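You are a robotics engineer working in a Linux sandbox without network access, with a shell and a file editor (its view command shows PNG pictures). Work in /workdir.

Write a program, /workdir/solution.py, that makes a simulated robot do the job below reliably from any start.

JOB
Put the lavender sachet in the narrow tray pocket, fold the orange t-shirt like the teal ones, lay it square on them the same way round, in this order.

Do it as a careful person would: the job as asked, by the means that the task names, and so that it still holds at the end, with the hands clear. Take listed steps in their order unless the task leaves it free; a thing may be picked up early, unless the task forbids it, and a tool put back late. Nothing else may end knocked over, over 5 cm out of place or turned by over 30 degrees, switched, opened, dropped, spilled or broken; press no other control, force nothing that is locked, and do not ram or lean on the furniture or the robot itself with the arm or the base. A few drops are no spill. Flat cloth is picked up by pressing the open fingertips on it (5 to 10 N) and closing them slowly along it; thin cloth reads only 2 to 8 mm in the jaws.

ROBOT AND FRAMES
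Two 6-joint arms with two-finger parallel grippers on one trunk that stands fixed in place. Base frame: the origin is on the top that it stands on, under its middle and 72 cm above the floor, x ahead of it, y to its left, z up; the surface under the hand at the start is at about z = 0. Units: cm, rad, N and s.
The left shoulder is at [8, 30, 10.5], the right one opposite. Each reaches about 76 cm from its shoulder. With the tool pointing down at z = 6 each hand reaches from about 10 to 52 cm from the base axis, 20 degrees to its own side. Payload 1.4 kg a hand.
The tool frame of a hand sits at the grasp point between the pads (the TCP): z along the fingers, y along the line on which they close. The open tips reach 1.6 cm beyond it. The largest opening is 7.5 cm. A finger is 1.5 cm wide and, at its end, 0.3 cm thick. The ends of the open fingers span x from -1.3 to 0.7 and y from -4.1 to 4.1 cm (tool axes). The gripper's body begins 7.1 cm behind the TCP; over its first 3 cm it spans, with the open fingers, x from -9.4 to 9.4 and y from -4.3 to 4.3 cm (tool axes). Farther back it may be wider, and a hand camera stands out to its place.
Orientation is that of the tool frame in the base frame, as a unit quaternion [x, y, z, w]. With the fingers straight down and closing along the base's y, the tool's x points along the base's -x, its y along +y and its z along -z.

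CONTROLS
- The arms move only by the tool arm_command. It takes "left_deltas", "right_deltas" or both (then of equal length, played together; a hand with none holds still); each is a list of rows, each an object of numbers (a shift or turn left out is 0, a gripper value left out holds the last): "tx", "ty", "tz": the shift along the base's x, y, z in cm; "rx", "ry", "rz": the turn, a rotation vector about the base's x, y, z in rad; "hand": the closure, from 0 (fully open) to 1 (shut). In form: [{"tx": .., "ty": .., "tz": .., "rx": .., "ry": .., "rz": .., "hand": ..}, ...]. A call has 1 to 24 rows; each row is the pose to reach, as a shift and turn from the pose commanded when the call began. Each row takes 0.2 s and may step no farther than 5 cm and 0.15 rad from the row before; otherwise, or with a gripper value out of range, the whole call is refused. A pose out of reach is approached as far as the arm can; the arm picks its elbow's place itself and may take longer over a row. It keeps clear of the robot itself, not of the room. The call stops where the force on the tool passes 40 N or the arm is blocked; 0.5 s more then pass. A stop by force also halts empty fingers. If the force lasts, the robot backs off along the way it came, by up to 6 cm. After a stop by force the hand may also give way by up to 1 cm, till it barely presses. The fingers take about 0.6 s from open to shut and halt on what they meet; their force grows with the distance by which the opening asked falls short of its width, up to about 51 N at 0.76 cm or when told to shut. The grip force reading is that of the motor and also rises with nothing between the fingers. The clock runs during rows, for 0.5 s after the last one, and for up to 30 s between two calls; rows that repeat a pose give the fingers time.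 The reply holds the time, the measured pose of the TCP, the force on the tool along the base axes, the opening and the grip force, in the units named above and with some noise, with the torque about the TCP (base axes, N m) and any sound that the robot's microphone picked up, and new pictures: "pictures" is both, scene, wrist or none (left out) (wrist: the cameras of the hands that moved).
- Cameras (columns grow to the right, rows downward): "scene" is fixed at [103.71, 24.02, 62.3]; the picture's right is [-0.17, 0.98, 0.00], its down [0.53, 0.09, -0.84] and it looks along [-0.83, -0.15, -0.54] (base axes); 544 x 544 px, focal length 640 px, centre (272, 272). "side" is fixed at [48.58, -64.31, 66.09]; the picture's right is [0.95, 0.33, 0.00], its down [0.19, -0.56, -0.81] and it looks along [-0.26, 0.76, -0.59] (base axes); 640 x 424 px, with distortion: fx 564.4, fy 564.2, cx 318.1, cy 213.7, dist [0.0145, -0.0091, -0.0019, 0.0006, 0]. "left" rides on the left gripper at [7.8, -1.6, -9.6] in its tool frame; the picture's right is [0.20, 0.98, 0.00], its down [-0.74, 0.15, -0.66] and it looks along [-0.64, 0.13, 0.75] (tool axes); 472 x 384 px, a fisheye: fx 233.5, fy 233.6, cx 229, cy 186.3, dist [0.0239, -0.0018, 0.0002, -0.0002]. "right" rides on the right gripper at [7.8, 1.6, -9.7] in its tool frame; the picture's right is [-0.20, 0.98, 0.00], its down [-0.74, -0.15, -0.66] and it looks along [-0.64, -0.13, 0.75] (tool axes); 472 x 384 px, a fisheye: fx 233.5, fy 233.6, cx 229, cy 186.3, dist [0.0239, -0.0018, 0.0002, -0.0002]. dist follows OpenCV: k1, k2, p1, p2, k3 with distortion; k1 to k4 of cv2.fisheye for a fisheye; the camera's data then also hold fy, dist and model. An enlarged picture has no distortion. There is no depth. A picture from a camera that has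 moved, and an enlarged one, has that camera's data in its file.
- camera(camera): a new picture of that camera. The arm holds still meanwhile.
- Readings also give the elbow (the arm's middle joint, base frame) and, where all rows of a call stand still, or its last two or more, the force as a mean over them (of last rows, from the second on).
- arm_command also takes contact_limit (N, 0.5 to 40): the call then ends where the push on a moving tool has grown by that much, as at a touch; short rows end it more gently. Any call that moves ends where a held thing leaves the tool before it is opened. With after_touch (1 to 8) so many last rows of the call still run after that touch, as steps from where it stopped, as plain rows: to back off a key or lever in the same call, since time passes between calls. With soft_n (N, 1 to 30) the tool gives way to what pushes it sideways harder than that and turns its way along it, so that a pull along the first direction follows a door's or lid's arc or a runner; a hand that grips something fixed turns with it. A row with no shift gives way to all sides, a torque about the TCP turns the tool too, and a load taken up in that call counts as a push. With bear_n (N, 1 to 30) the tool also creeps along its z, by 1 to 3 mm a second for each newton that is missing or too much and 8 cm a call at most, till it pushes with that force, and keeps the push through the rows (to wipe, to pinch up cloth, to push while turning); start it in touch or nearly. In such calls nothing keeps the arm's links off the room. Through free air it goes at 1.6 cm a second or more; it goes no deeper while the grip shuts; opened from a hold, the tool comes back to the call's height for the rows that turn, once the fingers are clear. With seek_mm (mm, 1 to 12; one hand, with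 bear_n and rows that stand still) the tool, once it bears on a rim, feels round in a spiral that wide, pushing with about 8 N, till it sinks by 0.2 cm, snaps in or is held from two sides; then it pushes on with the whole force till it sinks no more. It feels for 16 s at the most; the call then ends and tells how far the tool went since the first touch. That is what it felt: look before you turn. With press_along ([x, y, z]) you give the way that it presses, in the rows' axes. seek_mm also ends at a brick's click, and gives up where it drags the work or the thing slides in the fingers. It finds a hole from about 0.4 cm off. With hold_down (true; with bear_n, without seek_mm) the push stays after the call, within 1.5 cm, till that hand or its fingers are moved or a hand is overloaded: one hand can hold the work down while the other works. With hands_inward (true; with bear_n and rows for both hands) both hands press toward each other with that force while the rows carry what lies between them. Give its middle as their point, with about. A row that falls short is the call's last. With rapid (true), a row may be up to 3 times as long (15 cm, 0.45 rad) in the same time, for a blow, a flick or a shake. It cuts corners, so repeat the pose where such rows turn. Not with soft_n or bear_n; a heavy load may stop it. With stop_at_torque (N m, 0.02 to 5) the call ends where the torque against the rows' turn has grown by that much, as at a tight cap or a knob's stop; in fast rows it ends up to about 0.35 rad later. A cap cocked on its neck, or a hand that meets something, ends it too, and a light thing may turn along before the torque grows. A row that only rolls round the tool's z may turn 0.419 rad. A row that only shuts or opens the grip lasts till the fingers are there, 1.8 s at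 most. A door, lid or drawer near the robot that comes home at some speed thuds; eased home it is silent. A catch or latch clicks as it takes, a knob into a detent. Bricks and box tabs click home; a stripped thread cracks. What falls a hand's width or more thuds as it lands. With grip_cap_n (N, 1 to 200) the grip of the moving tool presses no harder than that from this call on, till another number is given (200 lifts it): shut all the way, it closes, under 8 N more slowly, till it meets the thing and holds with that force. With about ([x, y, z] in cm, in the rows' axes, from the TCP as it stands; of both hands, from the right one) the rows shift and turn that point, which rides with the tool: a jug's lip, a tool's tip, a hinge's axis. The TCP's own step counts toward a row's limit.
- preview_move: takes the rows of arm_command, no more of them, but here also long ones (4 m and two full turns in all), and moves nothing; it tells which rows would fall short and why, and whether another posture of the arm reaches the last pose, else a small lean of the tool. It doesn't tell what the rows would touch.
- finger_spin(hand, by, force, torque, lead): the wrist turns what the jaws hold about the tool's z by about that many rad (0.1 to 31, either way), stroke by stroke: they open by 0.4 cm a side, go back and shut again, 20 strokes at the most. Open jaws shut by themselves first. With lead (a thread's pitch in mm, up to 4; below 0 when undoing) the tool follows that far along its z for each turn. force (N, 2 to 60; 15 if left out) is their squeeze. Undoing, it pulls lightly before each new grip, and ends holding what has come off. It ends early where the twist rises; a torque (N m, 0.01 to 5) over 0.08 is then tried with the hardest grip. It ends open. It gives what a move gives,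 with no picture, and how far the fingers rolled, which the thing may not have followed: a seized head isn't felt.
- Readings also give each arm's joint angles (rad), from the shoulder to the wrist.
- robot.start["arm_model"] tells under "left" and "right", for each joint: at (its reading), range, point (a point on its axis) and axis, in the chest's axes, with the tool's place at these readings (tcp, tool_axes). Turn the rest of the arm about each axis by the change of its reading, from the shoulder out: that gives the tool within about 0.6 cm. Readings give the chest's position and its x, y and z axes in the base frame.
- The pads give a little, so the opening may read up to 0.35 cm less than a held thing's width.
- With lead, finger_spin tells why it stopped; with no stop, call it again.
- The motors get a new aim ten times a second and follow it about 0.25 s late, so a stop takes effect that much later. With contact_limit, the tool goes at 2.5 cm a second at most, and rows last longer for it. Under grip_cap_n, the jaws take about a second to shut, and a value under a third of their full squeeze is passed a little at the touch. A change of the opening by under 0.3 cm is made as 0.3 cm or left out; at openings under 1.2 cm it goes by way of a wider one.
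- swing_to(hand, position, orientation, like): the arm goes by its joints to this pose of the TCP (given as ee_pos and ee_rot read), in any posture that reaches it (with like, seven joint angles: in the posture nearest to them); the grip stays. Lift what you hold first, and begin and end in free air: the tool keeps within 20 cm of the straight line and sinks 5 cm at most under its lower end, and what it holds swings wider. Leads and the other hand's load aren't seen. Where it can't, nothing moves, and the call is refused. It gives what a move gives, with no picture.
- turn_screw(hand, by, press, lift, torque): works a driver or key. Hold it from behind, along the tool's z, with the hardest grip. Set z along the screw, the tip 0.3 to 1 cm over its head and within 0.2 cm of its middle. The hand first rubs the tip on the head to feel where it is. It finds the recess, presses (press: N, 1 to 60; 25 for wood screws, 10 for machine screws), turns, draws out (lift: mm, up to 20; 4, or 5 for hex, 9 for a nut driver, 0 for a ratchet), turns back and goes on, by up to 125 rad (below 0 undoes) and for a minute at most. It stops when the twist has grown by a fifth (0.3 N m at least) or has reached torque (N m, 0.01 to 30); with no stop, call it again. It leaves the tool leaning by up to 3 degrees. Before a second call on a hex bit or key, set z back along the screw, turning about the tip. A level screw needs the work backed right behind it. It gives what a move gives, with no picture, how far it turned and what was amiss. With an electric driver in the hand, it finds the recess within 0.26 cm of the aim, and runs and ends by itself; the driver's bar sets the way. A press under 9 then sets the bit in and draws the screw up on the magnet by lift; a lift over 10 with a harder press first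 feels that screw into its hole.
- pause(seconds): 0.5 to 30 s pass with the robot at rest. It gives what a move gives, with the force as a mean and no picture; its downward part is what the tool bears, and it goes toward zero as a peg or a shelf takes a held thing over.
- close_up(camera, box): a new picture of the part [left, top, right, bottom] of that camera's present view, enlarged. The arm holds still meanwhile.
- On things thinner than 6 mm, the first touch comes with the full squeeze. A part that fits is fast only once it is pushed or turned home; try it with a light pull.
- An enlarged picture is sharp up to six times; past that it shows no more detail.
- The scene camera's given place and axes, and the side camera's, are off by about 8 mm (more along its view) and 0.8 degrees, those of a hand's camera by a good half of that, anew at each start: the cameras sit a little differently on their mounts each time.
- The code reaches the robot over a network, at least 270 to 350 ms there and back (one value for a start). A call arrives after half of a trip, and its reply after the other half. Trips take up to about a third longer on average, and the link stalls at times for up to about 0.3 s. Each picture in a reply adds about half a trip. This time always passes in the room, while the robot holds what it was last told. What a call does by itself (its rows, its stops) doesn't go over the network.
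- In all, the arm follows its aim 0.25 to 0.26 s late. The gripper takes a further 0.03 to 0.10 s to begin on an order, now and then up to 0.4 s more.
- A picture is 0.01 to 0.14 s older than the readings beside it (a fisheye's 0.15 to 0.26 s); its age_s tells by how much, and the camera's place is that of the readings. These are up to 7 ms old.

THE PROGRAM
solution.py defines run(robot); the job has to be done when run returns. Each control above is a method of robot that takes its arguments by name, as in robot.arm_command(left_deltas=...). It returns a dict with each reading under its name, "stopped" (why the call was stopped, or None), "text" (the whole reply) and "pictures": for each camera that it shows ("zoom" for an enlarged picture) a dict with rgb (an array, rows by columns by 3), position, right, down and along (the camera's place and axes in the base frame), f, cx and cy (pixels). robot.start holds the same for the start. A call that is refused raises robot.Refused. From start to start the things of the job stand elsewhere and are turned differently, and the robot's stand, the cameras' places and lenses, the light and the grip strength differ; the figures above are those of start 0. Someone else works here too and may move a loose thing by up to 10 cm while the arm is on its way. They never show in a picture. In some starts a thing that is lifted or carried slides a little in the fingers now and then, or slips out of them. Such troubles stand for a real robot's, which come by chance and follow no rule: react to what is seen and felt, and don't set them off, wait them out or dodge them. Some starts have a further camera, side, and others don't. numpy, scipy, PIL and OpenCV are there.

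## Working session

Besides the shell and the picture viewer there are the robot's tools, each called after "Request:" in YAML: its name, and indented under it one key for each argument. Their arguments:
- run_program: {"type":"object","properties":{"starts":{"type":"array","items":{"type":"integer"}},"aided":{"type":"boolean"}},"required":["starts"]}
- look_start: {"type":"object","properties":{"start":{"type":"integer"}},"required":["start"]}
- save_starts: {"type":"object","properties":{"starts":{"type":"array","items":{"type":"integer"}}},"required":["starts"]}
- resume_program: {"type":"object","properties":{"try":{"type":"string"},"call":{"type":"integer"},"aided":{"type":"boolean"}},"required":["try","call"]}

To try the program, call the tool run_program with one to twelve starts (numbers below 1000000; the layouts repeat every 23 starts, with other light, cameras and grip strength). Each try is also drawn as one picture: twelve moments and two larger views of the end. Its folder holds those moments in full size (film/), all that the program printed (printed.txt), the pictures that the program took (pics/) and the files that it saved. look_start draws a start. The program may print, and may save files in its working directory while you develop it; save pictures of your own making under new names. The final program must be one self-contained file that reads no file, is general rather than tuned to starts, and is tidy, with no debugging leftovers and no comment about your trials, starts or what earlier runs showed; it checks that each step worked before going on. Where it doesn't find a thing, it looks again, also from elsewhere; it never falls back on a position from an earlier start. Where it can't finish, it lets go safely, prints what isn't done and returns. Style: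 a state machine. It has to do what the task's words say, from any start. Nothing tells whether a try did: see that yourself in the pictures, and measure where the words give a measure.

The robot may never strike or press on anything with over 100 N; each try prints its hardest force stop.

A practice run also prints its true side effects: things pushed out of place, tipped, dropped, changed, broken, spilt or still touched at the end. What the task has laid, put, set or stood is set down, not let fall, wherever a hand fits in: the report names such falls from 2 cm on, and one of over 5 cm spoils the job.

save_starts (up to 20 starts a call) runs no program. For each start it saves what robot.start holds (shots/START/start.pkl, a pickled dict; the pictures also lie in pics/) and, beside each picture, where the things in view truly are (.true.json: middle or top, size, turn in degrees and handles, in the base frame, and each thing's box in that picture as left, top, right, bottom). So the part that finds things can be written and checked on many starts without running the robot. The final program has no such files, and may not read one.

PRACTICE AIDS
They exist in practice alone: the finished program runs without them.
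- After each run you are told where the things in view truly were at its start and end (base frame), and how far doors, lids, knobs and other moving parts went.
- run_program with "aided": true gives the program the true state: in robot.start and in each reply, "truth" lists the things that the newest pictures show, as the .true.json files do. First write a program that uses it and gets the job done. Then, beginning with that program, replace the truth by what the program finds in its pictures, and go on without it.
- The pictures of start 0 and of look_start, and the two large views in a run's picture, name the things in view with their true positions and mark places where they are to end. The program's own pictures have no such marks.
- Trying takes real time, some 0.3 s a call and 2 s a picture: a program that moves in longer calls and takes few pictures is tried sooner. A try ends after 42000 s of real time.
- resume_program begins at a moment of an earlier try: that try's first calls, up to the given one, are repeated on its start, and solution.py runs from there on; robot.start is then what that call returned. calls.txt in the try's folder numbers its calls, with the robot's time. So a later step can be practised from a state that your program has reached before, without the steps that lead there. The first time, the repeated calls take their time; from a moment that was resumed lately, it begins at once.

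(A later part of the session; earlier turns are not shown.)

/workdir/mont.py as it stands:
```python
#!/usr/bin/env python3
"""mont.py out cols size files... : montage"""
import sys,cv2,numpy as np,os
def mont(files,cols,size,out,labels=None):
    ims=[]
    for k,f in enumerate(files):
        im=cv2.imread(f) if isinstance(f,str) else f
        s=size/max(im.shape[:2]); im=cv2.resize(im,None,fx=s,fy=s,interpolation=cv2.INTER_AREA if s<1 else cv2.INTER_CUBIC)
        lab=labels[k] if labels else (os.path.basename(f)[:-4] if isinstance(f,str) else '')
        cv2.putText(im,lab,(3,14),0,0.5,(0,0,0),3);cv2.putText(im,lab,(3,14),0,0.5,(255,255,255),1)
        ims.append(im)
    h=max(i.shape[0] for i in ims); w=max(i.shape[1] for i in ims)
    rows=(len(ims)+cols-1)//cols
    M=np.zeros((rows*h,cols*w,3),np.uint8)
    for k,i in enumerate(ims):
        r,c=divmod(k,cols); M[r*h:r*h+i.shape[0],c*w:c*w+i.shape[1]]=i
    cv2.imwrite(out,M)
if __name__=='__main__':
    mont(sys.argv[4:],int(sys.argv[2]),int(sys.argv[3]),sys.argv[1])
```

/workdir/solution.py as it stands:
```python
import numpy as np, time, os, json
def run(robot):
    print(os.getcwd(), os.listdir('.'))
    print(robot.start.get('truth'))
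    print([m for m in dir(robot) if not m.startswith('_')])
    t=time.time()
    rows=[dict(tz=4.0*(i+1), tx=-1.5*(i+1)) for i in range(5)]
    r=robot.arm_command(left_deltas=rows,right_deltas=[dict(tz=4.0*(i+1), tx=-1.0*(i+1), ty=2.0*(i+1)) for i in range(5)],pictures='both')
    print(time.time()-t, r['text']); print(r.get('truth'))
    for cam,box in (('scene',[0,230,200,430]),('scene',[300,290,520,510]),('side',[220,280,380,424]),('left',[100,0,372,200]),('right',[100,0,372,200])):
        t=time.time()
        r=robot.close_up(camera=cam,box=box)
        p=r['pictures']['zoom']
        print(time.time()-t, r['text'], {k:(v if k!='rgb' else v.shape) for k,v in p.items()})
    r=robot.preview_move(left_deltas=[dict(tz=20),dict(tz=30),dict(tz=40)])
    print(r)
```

View /tmp/m.png

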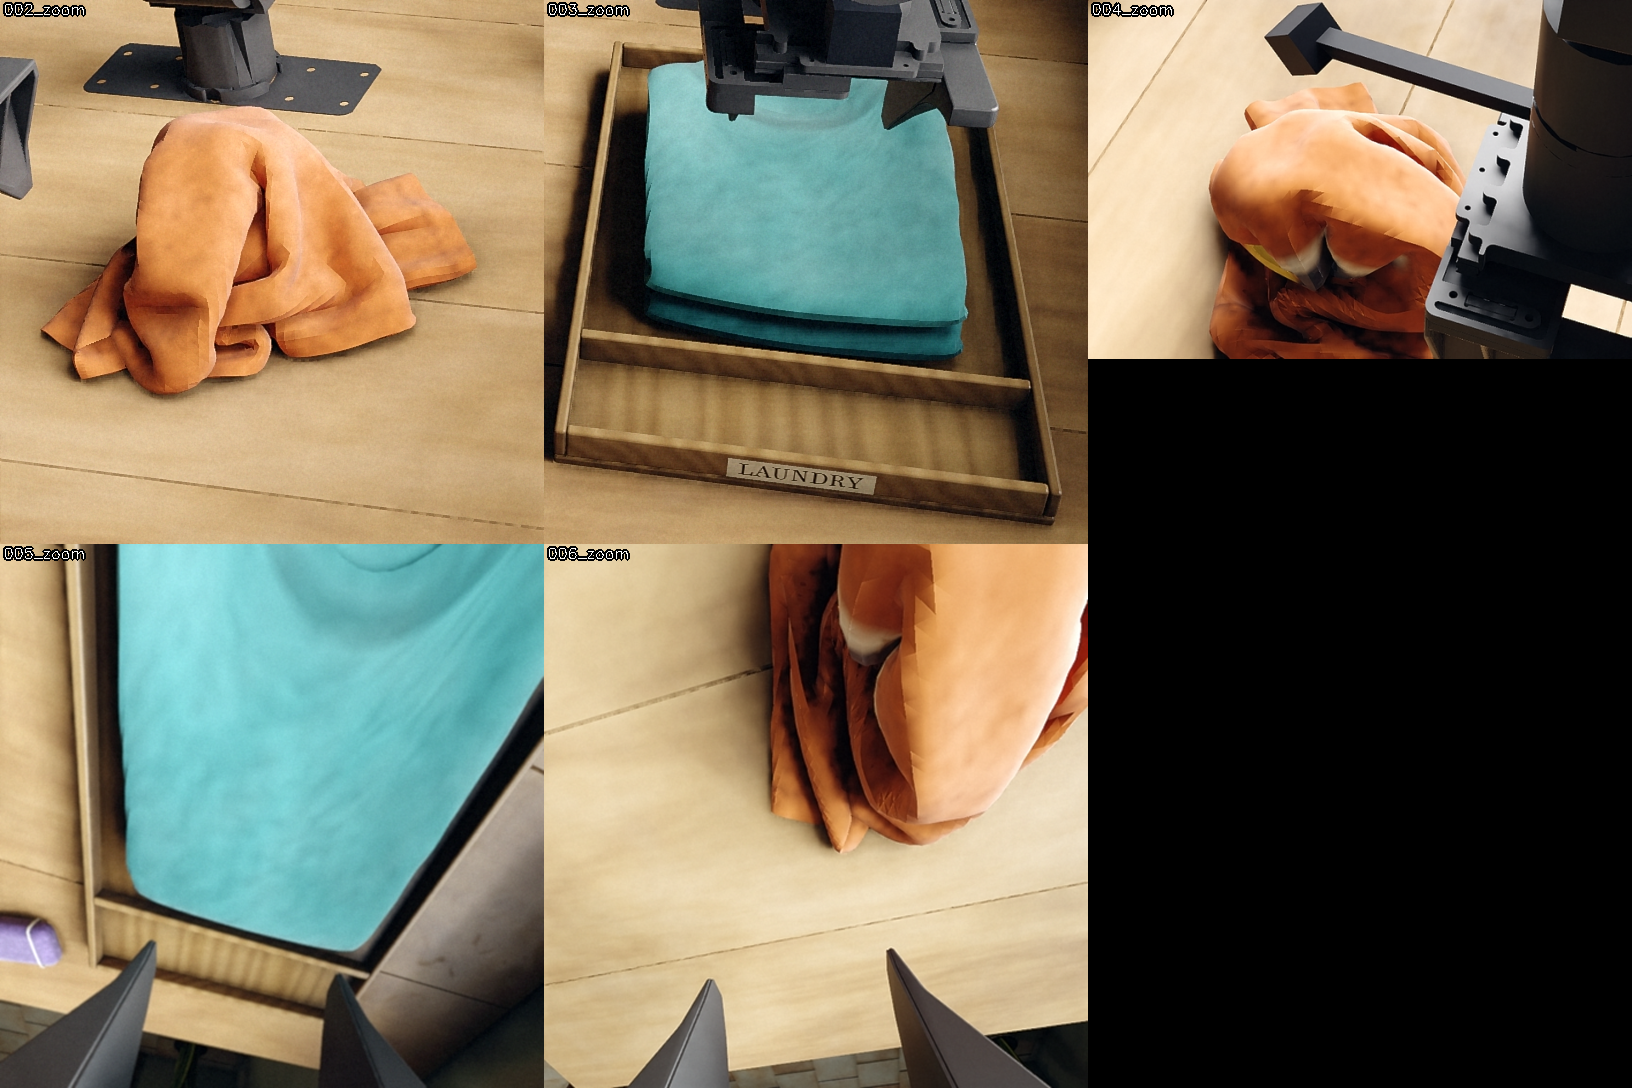

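```bash
cd /workdir
cat > t_top.py <<'EOF'
import pickle,numpy as np,cv2,json
from mont import mont
def project(p,P):
    d=P-p['position']; z=d@p['along']
    return np.stack([p['cx']+p['f']*(d@p['right'])/z,p['cy']+p['f']*(d@p['down'])/z],-1)
ims=[]
for s in [0,2,9,13,15,16,21,24]:
    d=pickle.load(open(f'shots/{s}/start.pkl','rb')); p=d['pictures']['scene']
    xs=np.arange(-10,80,.33); ys=np.arange(-80,70,.33)
    P=np.stack(np.meshgrid(xs,ys,indexing='ij')+(np.zeros((len(xs),len(ys))),),-1)
    uv=project(p,P).astype(np.float32)
    im=cv2.remap(p['rgb'][...,::-1].copy(),uv[...,0],uv[...,1],1)
    for x in range(0,80,20): cv2.line(im,(0,int((x+10)/.33)),(999,int((x+10)/.33)),(255,255,255))
    for y in range(-60,70,30): cv2.line(im,(int((y+80)/.33),0),(int((y+80)/.33),999),(255,255,255))
    ims.append(im)
mont(ims,3,455,'/tmp/m.png',[str(s) for s in [0,2,9,13,15,16,21,24]])
EOF
python3 t_top.py
```

```text
(no output)
```

View /tmp/m.png

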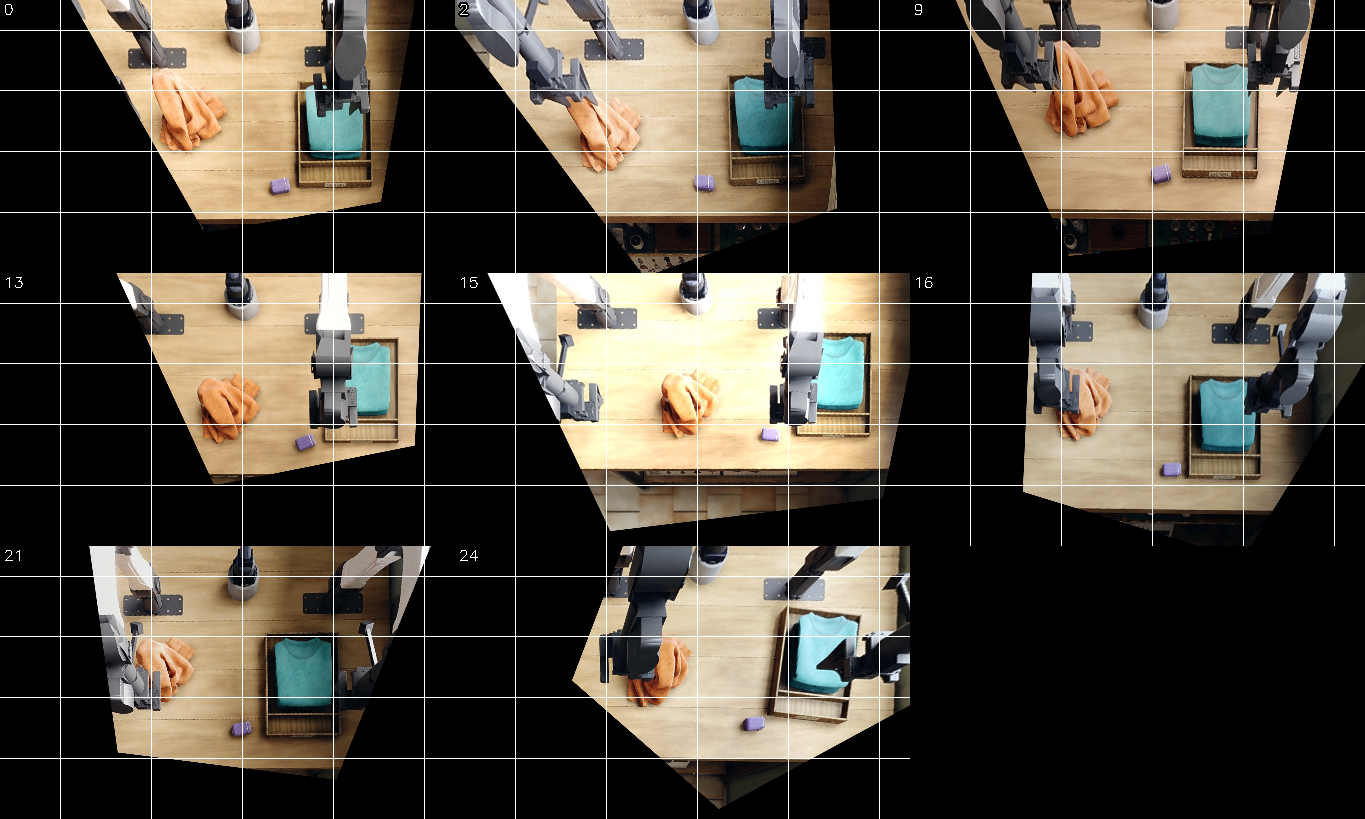

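```bash
cd /workdir; mkdir -p dev; cat > dev/lib0.py <<'EOF'
import math, time, json
import numpy as np, cv2
from scipy.spatial.transform import Rotation as Rot

BASE = {'left': np.array([6.0, 30.0]), 'right': np.array([6.0, -30.0])}
HANDS = ('left', 'right')
UPPER, FORE, BEND, WRIST, TOOL_Z, TOOL_X = 26.4, 25.22, 0.2402, 7.4, 16.63, 4.41
LOW = np.array([-2.58, -1.53, 0.035, -1.536, -1.536, -2.06])
HIGH = np.array([2.58, 2.06, 3.05, 1.536, 1.536, 2.06])
DOWN = np.diag([-1.0, 1.0, -1.0])

def ik(hand, p, R):
    w = p - TOOL_Z * R[:, 2] - TOOL_X * R[:, 0]
    d = w[:2] - BASE[hand]
    yaw = math.atan2(d[1], d[0])
    er = np.array([math.cos(yaw), math.sin(yaw), 0.0]); et = np.array([-er[1], er[0], 0.0])
    side = math.asin(np.clip(R[:, 2] @ et, -1, 1))
    pitch = math.atan2(R[:, 2] @ er, R[2, 2]) 
    if pitch < -1.0: pitch += 2 * math.pi
    r = np.hypot(*d) - WRIST * math.sin(pitch) - 2.0
    h = w[2] - WRIST * math.cos(pitch) - 10.5
    c = (r * r + h * h - UPPER ** 2 - FORE ** 2) / (2 * UPPER * FORE)
    if abs(c) > 1: return None
    e = math.acos(c)
    sh = math.atan2(r, h) - math.atan2(FORE * math.sin(e), UPPER + FORE * math.cos(e))
    x0 = math.cos(pitch) * er - math.sin(pitch) * np.array([0, 0, 1.0])
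    roll = math.atan2(np.cross(x0, R[:, 0]) @ R[:, 2], x0 @ R[:, 0])
    return np.array([yaw, sh, e + BEND, pitch - sh - e - BEND, side, roll])

def margin(hand, p, R):
    q = ik(hand, p, R)
    if q is None: return -1.0
    return float(min((q - LOW).min(), (HIGH - q).min(), q[2] - BEND - 0.25))

def orient(hand, p, yaw=0.0, tilt=0.0, az=None):
    """Tool down, turned by yaw about the vertical, tips leaning by tilt along azimuth az (default: away from the arm's base)."""
    if az is None:
        d = np.asarray(p[:2]) - BASE[hand]; az = math.atan2(d[1], d[0])
    axis = np.array([math.sin(az), -math.cos(az), 0.0])
    return Rot.from_rotvec(axis * tilt).as_matrix() @ Rot.from_rotvec([0, 0, yaw]).as_matrix() @ DOWN

def least_tilt(hand, p, yaw, want=0.06, start=0.0):
    p = np.asarray(p, float)
    for t in np.arange(start, 2.2, 0.04):
        R = orient(hand, p, yaw, t)
        if margin(hand, p, R) >= want: return R
    return None

class Arms:
    def __init__(s, robot):
        s.robot = robot; s.last = dict(robot.start); s.n = 0
        s.cmd = {h: s.pose(h) for h in HANDS}
        s.grip = {h: 0.0 for h in HANDS}
    def pose(s, h):
        return np.array(s.last[h + '_ee_pos'], float), Rot.from_quat(s.last[h + '_ee_rot']).as_matrix()
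    def send(s, rows, **kw):
        args = {}
        for h, rs in rows.items():
            p0, R0 = s.cmd[h]; out = []
            for p, R, g in rs:
                v = Rot.from_matrix(R @ R0.T).as_rotvec(); d = p - p0
                out.append(dict(tx=d[0], ty=d[1], tz=d[2], rx=v[0], ry=v[1], rz=v[2], hand=g))
            args[h + '_deltas'] = [{k: float(v) for k, v in r.items()} for r in out]
        t = time.time()
        r = s.robot.arm_command(**args, **kw); s.n += 1
        s.last.update(r)
        for h, rs in rows.items():
            s.grip[h] = rs[-1][2]
            off = r['stopped'] or 'out of reach' in r['text'] or 'bear_n' in kw
            s.cmd[h] = s.pose(h) if off else rs[-1][:2]
        msg = ' '.join(f"{h[0]} cmd{np.round(rs[-1][0],1)} at{r[h+'_ee_pos']} F{r[h+'_force']} w{r[h+'_grip_width']}" for h, rs in rows.items())
        extra = [l for l in r['text'].split('\n') if not l.startswith(('time_s','left_','right_','chest','left joints allow','right joints allow'))]
        print(f"[{r['time_s']:.1f} real {time.time()-t:.1f}] {msg} {r['stopped'] or ''} {extra or ''}", flush=True)
        return r
    def move(s, goals, step=4.0, turn=0.13, **kw):
        """goals: hand -> list of (p, R) waypoints, same count for both hands."""
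        rows = {h: [] for h in goals}; cur = {h: s.cmd[h] for h in goals}
        for k in range(len(next(iter(goals.values())))):
            n = 1; seg = {}
            for h in goals:
                p, R = goals[h][k]; p = np.asarray(p, float)
                v = Rot.from_matrix(R @ cur[h][1].T).as_rotvec()
                seg[h] = (p - cur[h][0], v)
                n = max(n, math.ceil(np.linalg.norm(seg[h][0]) / step), math.ceil(np.linalg.norm(v) / turn))
            for h in goals:
                for i in range(1, n + 1):
                    rows[h].append((cur[h][0] + seg[h][0] * i / n, Rot.from_rotvec(seg[h][1] * i / n).as_matrix() @ cur[h][1], s.grip[h]))
                cur[h] = rows[h][-1][:2]
        total = len(next(iter(rows.values()))); pics = kw.pop('pictures', None)
        for i in range(0, total, 24):
            k2 = dict(kw)
            if pics and i + 24 >= total: k2['pictures'] = pics
            r = s.send({h: rows[h][i:i + 24] for h in rows}, **k2)
            if r['stopped']: break
        return r
    def jaws(s, values, n=1, hold=0, **kw):
        return s.send({h: [(*s.cmd[h], s.grip[h] + (v - s.grip[h]) * min(1, (i + 1) / n)) for i in range(n + hold)] for h, v in values.items()}, **kw)
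    def shirt(s):
        return [t for t in s.last['truth'] if 'orange' in t['name']][0]
EOF
cat > /tmp/t.py <<'EOF'
import sys; sys.path.insert(0,'dev')
from lib0 import *
import pickle
d=pickle.load(open('shots/0/start.pkl','rb'))
for h in HANDS:
    print(ik(h,np.array(d[h+'_ee_pos']),Rot.from_quat(d[h+'_ee_rot']).as_matrix()), d[h+'_joint angles'])
for z in (1,10,20,30,40,50,60):
    out=[]
    for r in range(10,75,5):
        R=least_tilt('left',[6+r,30,z],0)
        out.append('  --' if R is None else '%4d'%np.degrees(np.arccos(-R[2,2])))
    print(z,''.join(out))
EOF
python3 /tmp/t.py
```

```text
[-0.00807006  0.4329283   1.3061537   1.42244511 -0.00816028 -0.00798872] [0.009, 0.431, 0.0, 1.307, 1.422, 1.564, 0.009]
[0.01019431 0.44427548 1.28344128 1.42580794 0.00613371 0.01215771] [0.009, 0.445, 0.0, 1.283, 1.426, 1.562, 0.01]
1    0   0   0   0   0   0   0   0   9  20  32  43  57
10    0   0   0   0   0   0   2   9  18  29  38  50  64
20   29  18  11   9  11  13  18  22  32  41  50  61  73
30   --  43  36  32  32  32  36  41  48  57  66  75  87
40   --  61  57  52  52  52  57  61  68  75  82  93 110
50   --  --  75  73  73  75  80  82  89  96 103 119  --
60   --  --  98  98  98 100 103 105 112 121  --  --  --
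```

```bash
cd /workdir; cat > /tmp/e.py <<'EOF'
def run(robot):
    A=Arms(robot)
    s=A.shirt(); c=np.array(s['centre'])
    oc=np.array(s['own_corners'])
    tgt={'left':oc[2].copy(),'right':oc[3].copy()}
    g={}
    for h in HANDS:
        d=c[:2]-tgt[h][:2]; d/=np.linalg.norm(d)
        tgt[h][:2]+=d*1.0
    # left first
    for h,other in (('left','right'),('right','left')):
        p=tgt[h]; yaw={'left':-0.9,'right':0.0}[h]
        top=np.array([p[0],p[1],15.0]); R=least_tilt(h,top,yaw)
        A.move({h:[(A.cmd[h][0]+[0,0,2],A.cmd[h][1]),(top,R)]})
        R=least_tilt(h,[p[0],p[1],4],yaw)
        A.move({h:[([p[0],p[1],4.5],R)]})
        A.move({h:[([p[0],p[1],0.0],R)]},step=0.5,contact_limit=8)
        A.jaws({h:1.0},n=8,hold=2,bear_n=7,pictures='both')
        if h=='left':
            q=np.array([p[0]+3,p[1]+14,8]); A.move({h:[([p[0],p[1],5],R),(q,least_tilt(h,q,-0.5))]},pictures='scene')
            print(A.shirt())
    for z,w,x in ((15,30,32),(30,40,32),(48,46,35)):
        gl={}
        for h,sg in (('left',1),('right',-1)):
            q=np.array([x,-10+sg*w/2,z]); d=q[:2]-BASE[h]; gl[h]=[(q,least_tilt(h,q,math.atan2(d[1],d[0])))]
        A.move(gl,step=3,pictures='scene'); print(A.shirt())
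    robot.camera(camera='side')
EOF
cat dev/lib0.py /tmp/e.py > solution.py
```

```text
(no output)
```

Request:
run_program:
  starts: [0]
  aided: true

```text
start 0: the program ran to its end; ended at 36 s after 13 calls; force stops 0; side effects: guest tee is still touched; picture: runs/004_start0/film.png
truly, at the start (base frame, cm): lavender sachet middle [51.0, 12.0, 1.1], turned 100.0 degrees; narrow tray pocket top [47.3, 30.2, 0.6], turned 91.0 degrees; orange t-shirt middle [28.8, -18.3, 3.2], its own corners (two of the hem, then the upper outer ends) [[36.7, -18.8, 0.1], [29.4, -18.7, 0.1], [25.1, -7.9, 0.1], [33.3, -26.6, 0.1]], the middle of its top edge [20.7, -15.1, 0.5], 21% lying open; folded teal t-shirt middle [30.9, 29.8, 3.7], turned 91.0 degrees; laundry tray middle [34.1, 30.0, 1.2], turned 91.0 degrees; folded teal t-shirt middle [30.6, 30.1, 1.6], turned 90.0 degrees
truly, at the end (base frame, cm): lavender sachet middle [51.0, 12.0, 1.1], turned 100.0 degrees; narrow tray pocket top [47.3, 30.2, 0.6], turned 91.0 degrees; orange t-shirt middle [35.4, 10.7, 22.9], its own corners (two of the hem, then the upper outer ends) [[39.8, 8.9, 2.5], [31.2, 14.2, 17.9], [32.0, 14.3, 41.5], [30.2, 8.6, 3.2]], the middle of its top edge [37.5, 16.2, 24.2], 11% lying open
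7] at[25.56, -9.05, 2.56] F[3.5, -7.7, 7.6] w0.18  
[13.0 real 62.3] l cmd[28.4  5.2  8. ] at[28.5, 5.25, 6.3] F[3.8, -4.7, 1.2] w0.18  
{'name': 'orange t-shirt', 'centre': [31.3, -6.0, 2.8], 'corners': [[18.7, -13.3, 0.2], [38.7, -23.3, 1.0], [38.1, 2.6, 0.6], [27.5, 7.9, 0.5]], 'top_z': 10.2, 'own_corners': [[38.8, -9.7, 0.2], [29.6, -4.9, 0.1], [27.4, 6.6, 0.1], [37.5, -22.4, 0.1]], 'lies_open': 0.33, 'neck': [19.4, -7.6, 0.2]}
[14.7 real 35.4] r cmd[ 32.8 -25.7  15. ] at[32.84, -25.98, 14.83] F[5.9, 0.2, 2.8] w7.5  
[16.2 real 30.6] r cmd[ 32.8 -25.7   4.5] at[32.84, -25.87, 4.8] F[1.7, 0.1, 1.5] w7.5  
[19.1 real 67.9] r cmd[ 32.8 -25.7   0. ] at[33.13, -25.72, 1.73] F[-0.4, 0.0, 1.0] w7.5 stopped in row 9 (right hand): the force on the tool changed by as much as was asked; the commanded pose now lies on the row's line, as far along as the tool got ["stopped in row 9 (right hand): the force on the tool changed by as much as was asked; the commanded pose now lies on the row's line, as far along as the tool got"]
[28.1 real 139.4] r cmd[ 33.1 -25.7   1.7] at[33.22, -25.07, 1.67] F[0.3, -0.1, 9.4] w0.0  
[30.5 real 32.3] l cmd[32.  5. 15.] at[31.66, 5.14, 13.3] F[-7.8, 7.0, -4.7] w0.18 r cmd[ 32. -25.  15.] at[31.82, -25.65, 12.86] F[-0.8, -0.1, -2.8] w0.0  
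{'name': 'orange t-shirt', 'centre': [32.0, -6.0, 3.4], 'corners': [[27.3, 8.8, 10.0], [26.9, -21.9, 0.1], [38.1, -25.8, 1.3], [36.1, 4.3, 0.2]], 'top_z': 11.7, 'own_corners': [[38.8, -9.8, 0.1], [29.6, -3.3, 0.2], [28.2, 8.7, 8.8], [37.0, -25.1, 0.1]], 'lies_open': 0.36, 'neck': [20.2, -7.8, 0.2]}
[32.8 real 30.1] l cmd[32. 10. 30.] at[32.15, 9.67, 27.59] F[0.8, -1.9, -0.7] w0.18 r cmd[ 32. -30.  30.] at[32.07, -30.49, 27.97] F[-0.2, 1.4, -3.2] w0.0  
{'name': 'orange t-shirt', 'centre': [33.9, -0.3, 7.7], 'corners': [[28.2, 8.5, 22.0], [29.4, -19.8, 0.2], [38.4, -15.9, 0.7], [39.4, 7.4, 4.6]], 'top_z': 27.3, 'own_corners': [[38.4, -8.0, 0.2], [27.7, -0.6, 0.6], [28.2, 8.5, 22.0], [28.7, -18.9, 0.1]], 'lies_open': 0.29, 'neck': [28.9, 4.6, 4.2]}
[35.3 real 27.4] l cmd[35. 13. 48.] at[34.92, 13.19, 45.28] F[-2.9, -0.7, -7.2] w0.18 r cmd[ 35. -33.  48.] at[34.77, -33.38, 46.39] F[-2.1, 0.4, -7.6] w0.0  
{'name': 'orange t-shirt', 'centre': [35.8, 11.5, 23.0], 'corners': [[29.3, 13.0, 4.6], [36.6, 4.3, 11.6], [43.7, 9.9, 11.3], [37.6, 19.1, 20.5]], 'top_z': 46.9, 'own_corners': [[39.4, 9.2, 2.5], [33.3, 16.4, 18.0], [32.8, 15.1, 41.4], [30.9, 12.2, 3.1]], 'lies_open': 0.1, 'neck': [39.8, 16.1, 24.6]}
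```

```bash
cd /workdir; head -8 runs/004_start0/printed.txt; ls runs/004_start0/pics; python3 mont.py /tmp/m.png 4 480 $(ls runs/004_start0/pics/*.png | grep -v 000_)
```

```text
[3.1 real 7.1] l cmd[25.4 -8.8 15. ] at[25.57, -8.77, 15.04] F[-6.3, 9.0, -6.3] w7.5  
[4.6 real 9.5] l cmd[25.4 -8.8  4.5] at[25.49, -8.71, 4.89] F[-5.5, 9.6, -3.2] w7.5  
[6.1 real 26.1] l cmd[25.4 -8.8  0. ] at[25.47, -8.92, 4.72] F[-3.7, 7.1, -2.2] w7.5 stopped in row 3 (left hand): the force on the tool changed by as much as was asked; the commanded pose now lies on the row's line, as far along as the tool got ["stopped in row 3 (left hand): the force on the tool changed by as much as was asked; the commanded pose now lies on the row's line, as far along as the tool got"]
[10.8 real 105.3] l cmd[25.5 -8.9  4.7] at[25.56, -9.05, 2.56] F[3.5, -7.7, 7.6] w0.18  
[13.0 real 62.3] l cmd[28.4  5.2  8. ] at[28.5, 5.25, 6.3] F[3.8, -4.7, 1.2] w0.18  
{'name': 'orange t-shirt', 'centre': [31.3, -6.0, 2.8], 'corners': [[18.7, -13.3, 0.2], [38.7, -23.3, 1.0], [38.1, 2.6, 0.6], [27.5, 7.9, 0.5]], 'top_z': 10.2, 'own_corners': [[38.8, -9.7, 0.2], [29.6, -4.9, 0.1], [27.4, 6.6, 0.1], [37.5, -22.4, 0.1]], 'lies_open': 0.33, 'neck': [19.4, -7.6, 0.2]}
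[14.7 real 35.4] r cmd[ 32.8 -25.7  15. ] at[32.84, -25.98, 14.83] F[5.9, 0.2, 2.8] w7.5  
[16.2 real 30.6] r cmd[ 32.8 -25.7   4.5] at[32.84, -25.87, 4.8] F[1.7, 0.1, 1.5] w7.5  
000_left.json
000_left.png
000_right.json
000_right.png
000_scene.json
000_scene.png
000_side.json
000_side.png
005_left.json
005_left.png
005_scene.json
005_scene.png
006_scene.json
006_scene.png
011_right.json
011_right.png
011_scene.json
011_scene.png
012_scene.json
012_scene.png
013_scene.json
013_scene.png
014_scene.json
014_scene.png
015_side.json
015_side.png
```

View /tmp/m.png

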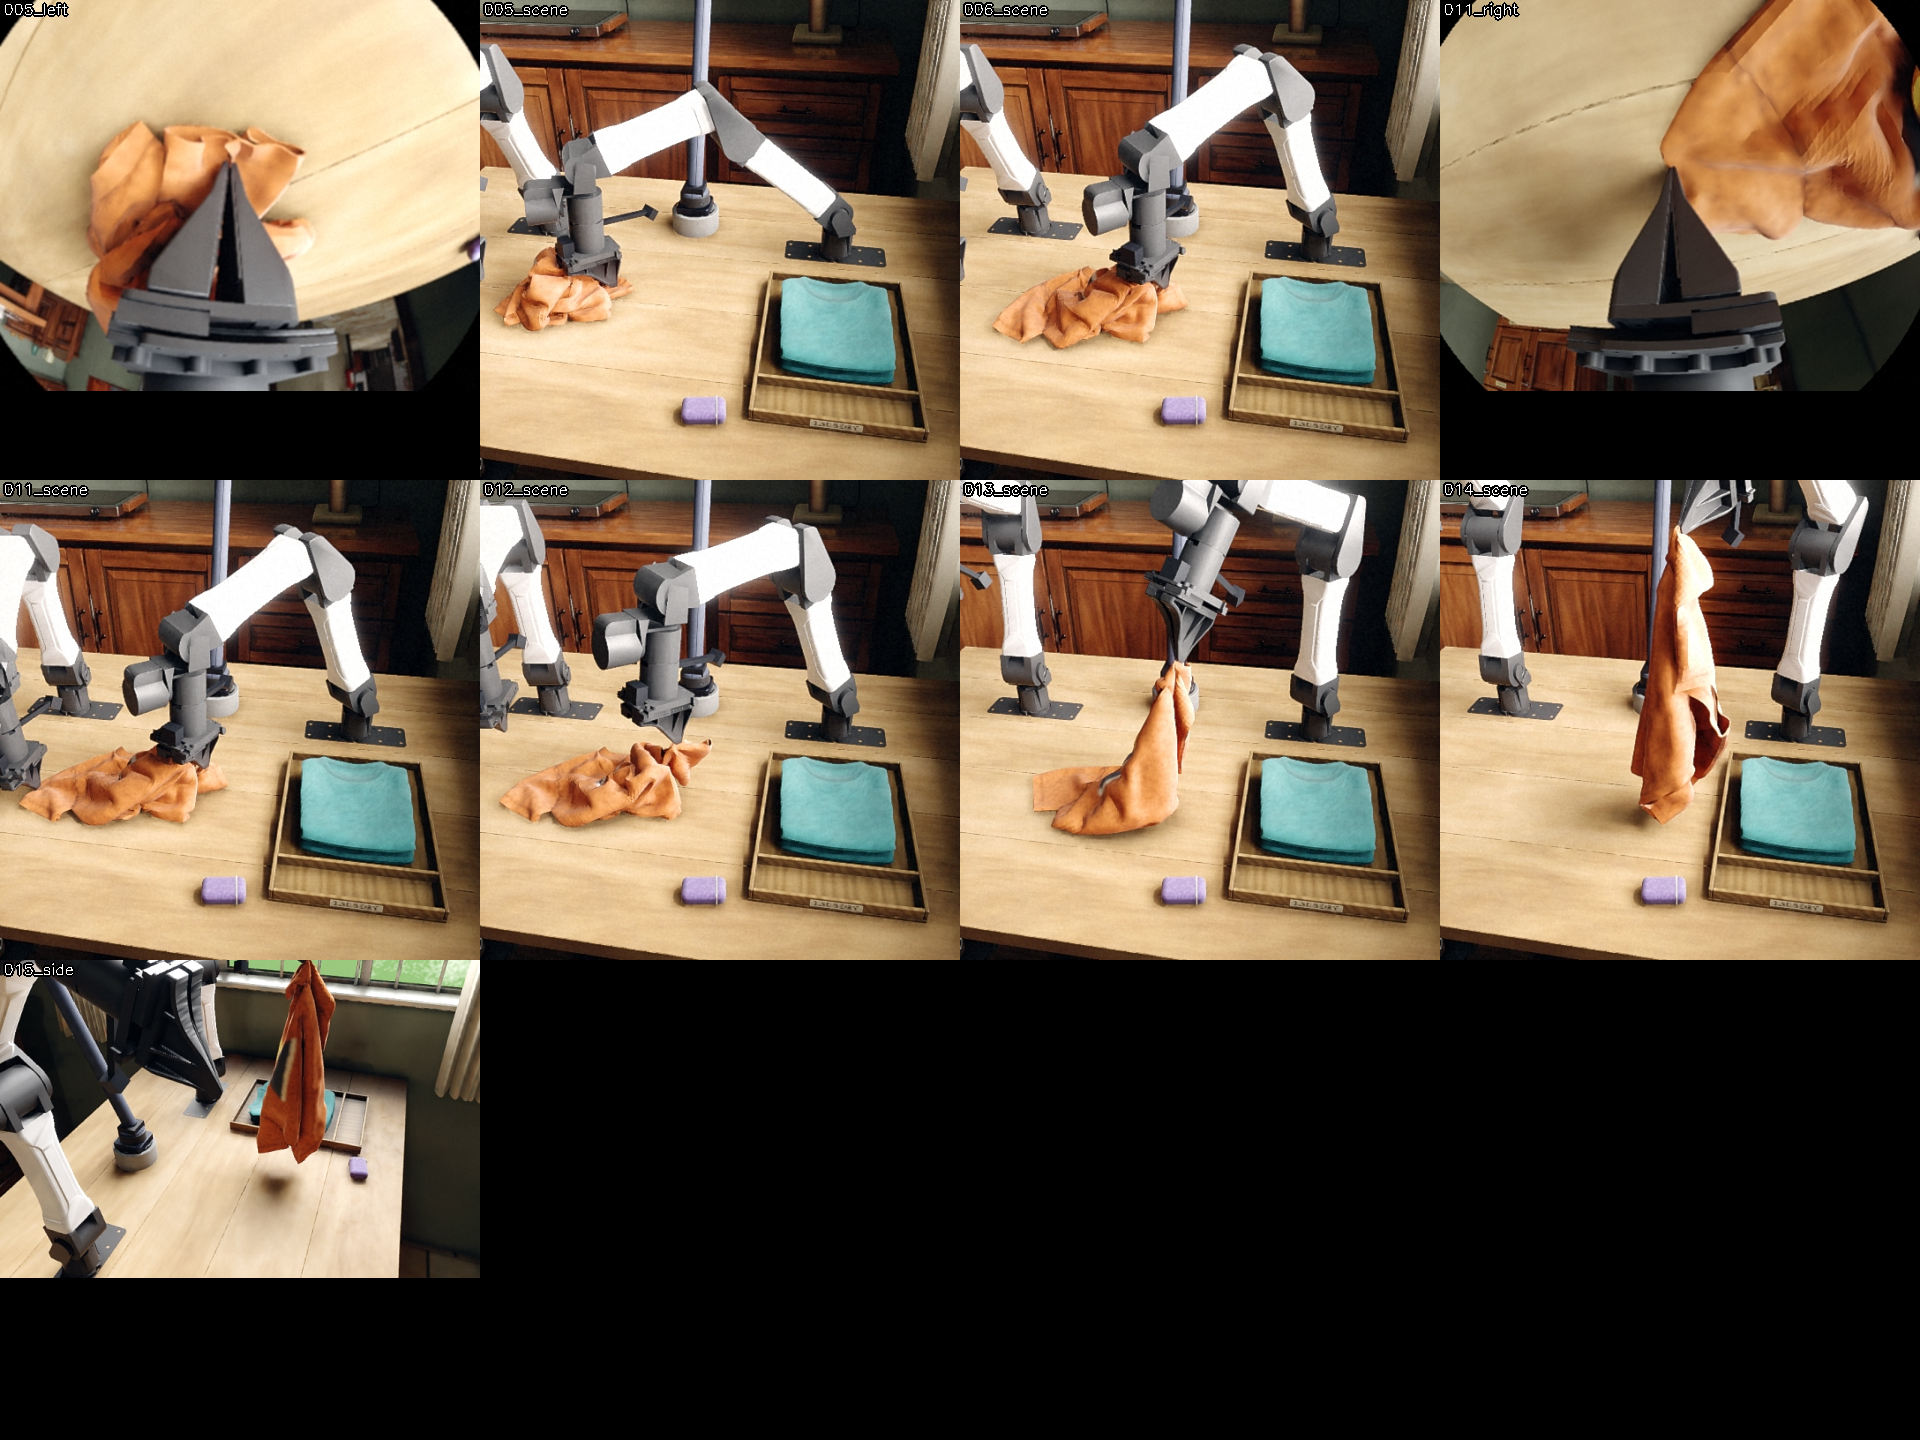

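```bash
cd /workdir
python3 - <<'EOF'
import re
s=open('dev/lib0.py').read()
s+='''
    def run(s, keys, **kw):
        """keys: hand -> list of (p, R, grip, rows or None)."""
        rows = {h: [] for h in keys}; cur = {h: (*s.cmd[h], s.grip[h]) for h in keys}
        for k in range(len(next(iter(keys.values())))):
            n = 1; seg = {}
            for h in keys:
                p, R, g, m = keys[h][k]; p = np.asarray(p, float)
                v = Rot.from_matrix(R @ cur[h][1].T).as_rotvec()
                seg[h] = (p - cur[h][0], v, (cur[h][2] if g is None else g) - cur[h][2])
                n = max(n, m or 1, math.ceil(np.linalg.norm(seg[h][0]) / 4.8), math.ceil(np.linalg.norm(v) / 0.145))
            for h in keys:
                for i in range(1, n + 1):
                    rows[h].append((cur[h][0] + seg[h][0] * i / n, Rot.from_rotvec(seg[h][1] * i / n).as_matrix() @ cur[h][1], min(1,max(0,cur[h][2] + seg[h][2] * i / n))))
                cur[h] = rows[h][-1]
        total = len(next(iter(rows.values()))); pics = kw.pop('pictures', None)
        for i in range(0, total, 24):
            k2 = dict(kw)
            if pics and i + 24 >= total: k2['pictures'] = pics
            r = s.send({h: rows[h][i:i + 24] for h in rows}, **k2)
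            if r['stopped']: break
        return r

def radial(h, p):
    d = np.asarray(p[:2]) - BASE[h]; return math.atan2(d[1], d[0])

def K(h, p, yaw=None, g=None, n=None, tilt=0.0):
    p = np.asarray(p, float)
    return (p, least_tilt(h, p, radial(h, p) if yaw is None else yaw, start=tilt), g, n)
'''
open('dev/lib0.py','w').write(s)
EOF
cat > /tmp/e.py <<'EOF'
def run(robot):
    A=Arms(robot)
    s=A.shirt(); c=np.array(s['centre'])
    oc=np.array(s['own_corners'])
    tray=[t for t in robot.start['truth'] if t['name']=='laundry tray'][0]['centre']
    yc=min(0,tray[1]-12-25)
    tgt={'left':oc[2].copy(),'right':oc[3].copy()}
    for h in HANDS:
        d=c[:2]-tgt[h][:2]; d/=np.linalg.norm(d)
        tgt[h][:2]+=d*1.5
    yaw={'left':-0.5,'right':0.0}
    P=lambda h,z:[tgt[h][0],tgt[h][1],z]
    A.run({h:[K(h,P(h,14),yaw[h]),K(h,P(h,4),yaw[h]),K(h,P(h,0.8),yaw[h],n=3)] for h in HANDS})
    A.run({h:[K(h,P(h,0.8),yaw[h],g=1,n=6),K(h,P(h,0.8),yaw[h],n=2)] for h in HANDS},pictures='both')
    sg={'left':1,'right':-1}
    A.run({h:[K(h,P(h,6),yaw[h],n=2),K(h,[33,yc+sg[h]*16,22]),K(h,[42,yc+sg[h]*19,42])] for h in HANDS},pictures='scene'); print(A.shirt())
    A.run({h:[K(h,[50,yc+sg[h]*19.5,40]),K(h,[46,yc+sg[h]*19.5,28]),K(h,[34,yc+sg[h]*19.5,14]),K(h,[20,yc+sg[h]*19.5,4])] for h in HANDS},pictures='scene'); print(A.shirt())
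    A.run({h:[K(h,[20,yc+sg[h]*19.5,3],g=0.3,n=3),K(h,[20,yc+sg[h]*19.5,12],g=0),K(h,[30,sg[h]*35,40],tilt=1.0)] for h in HANDS},pictures='both'); print(A.shirt())
EOF
cat dev/lib0.py /tmp/e.py > solution.py
```

```text
(no output)
```

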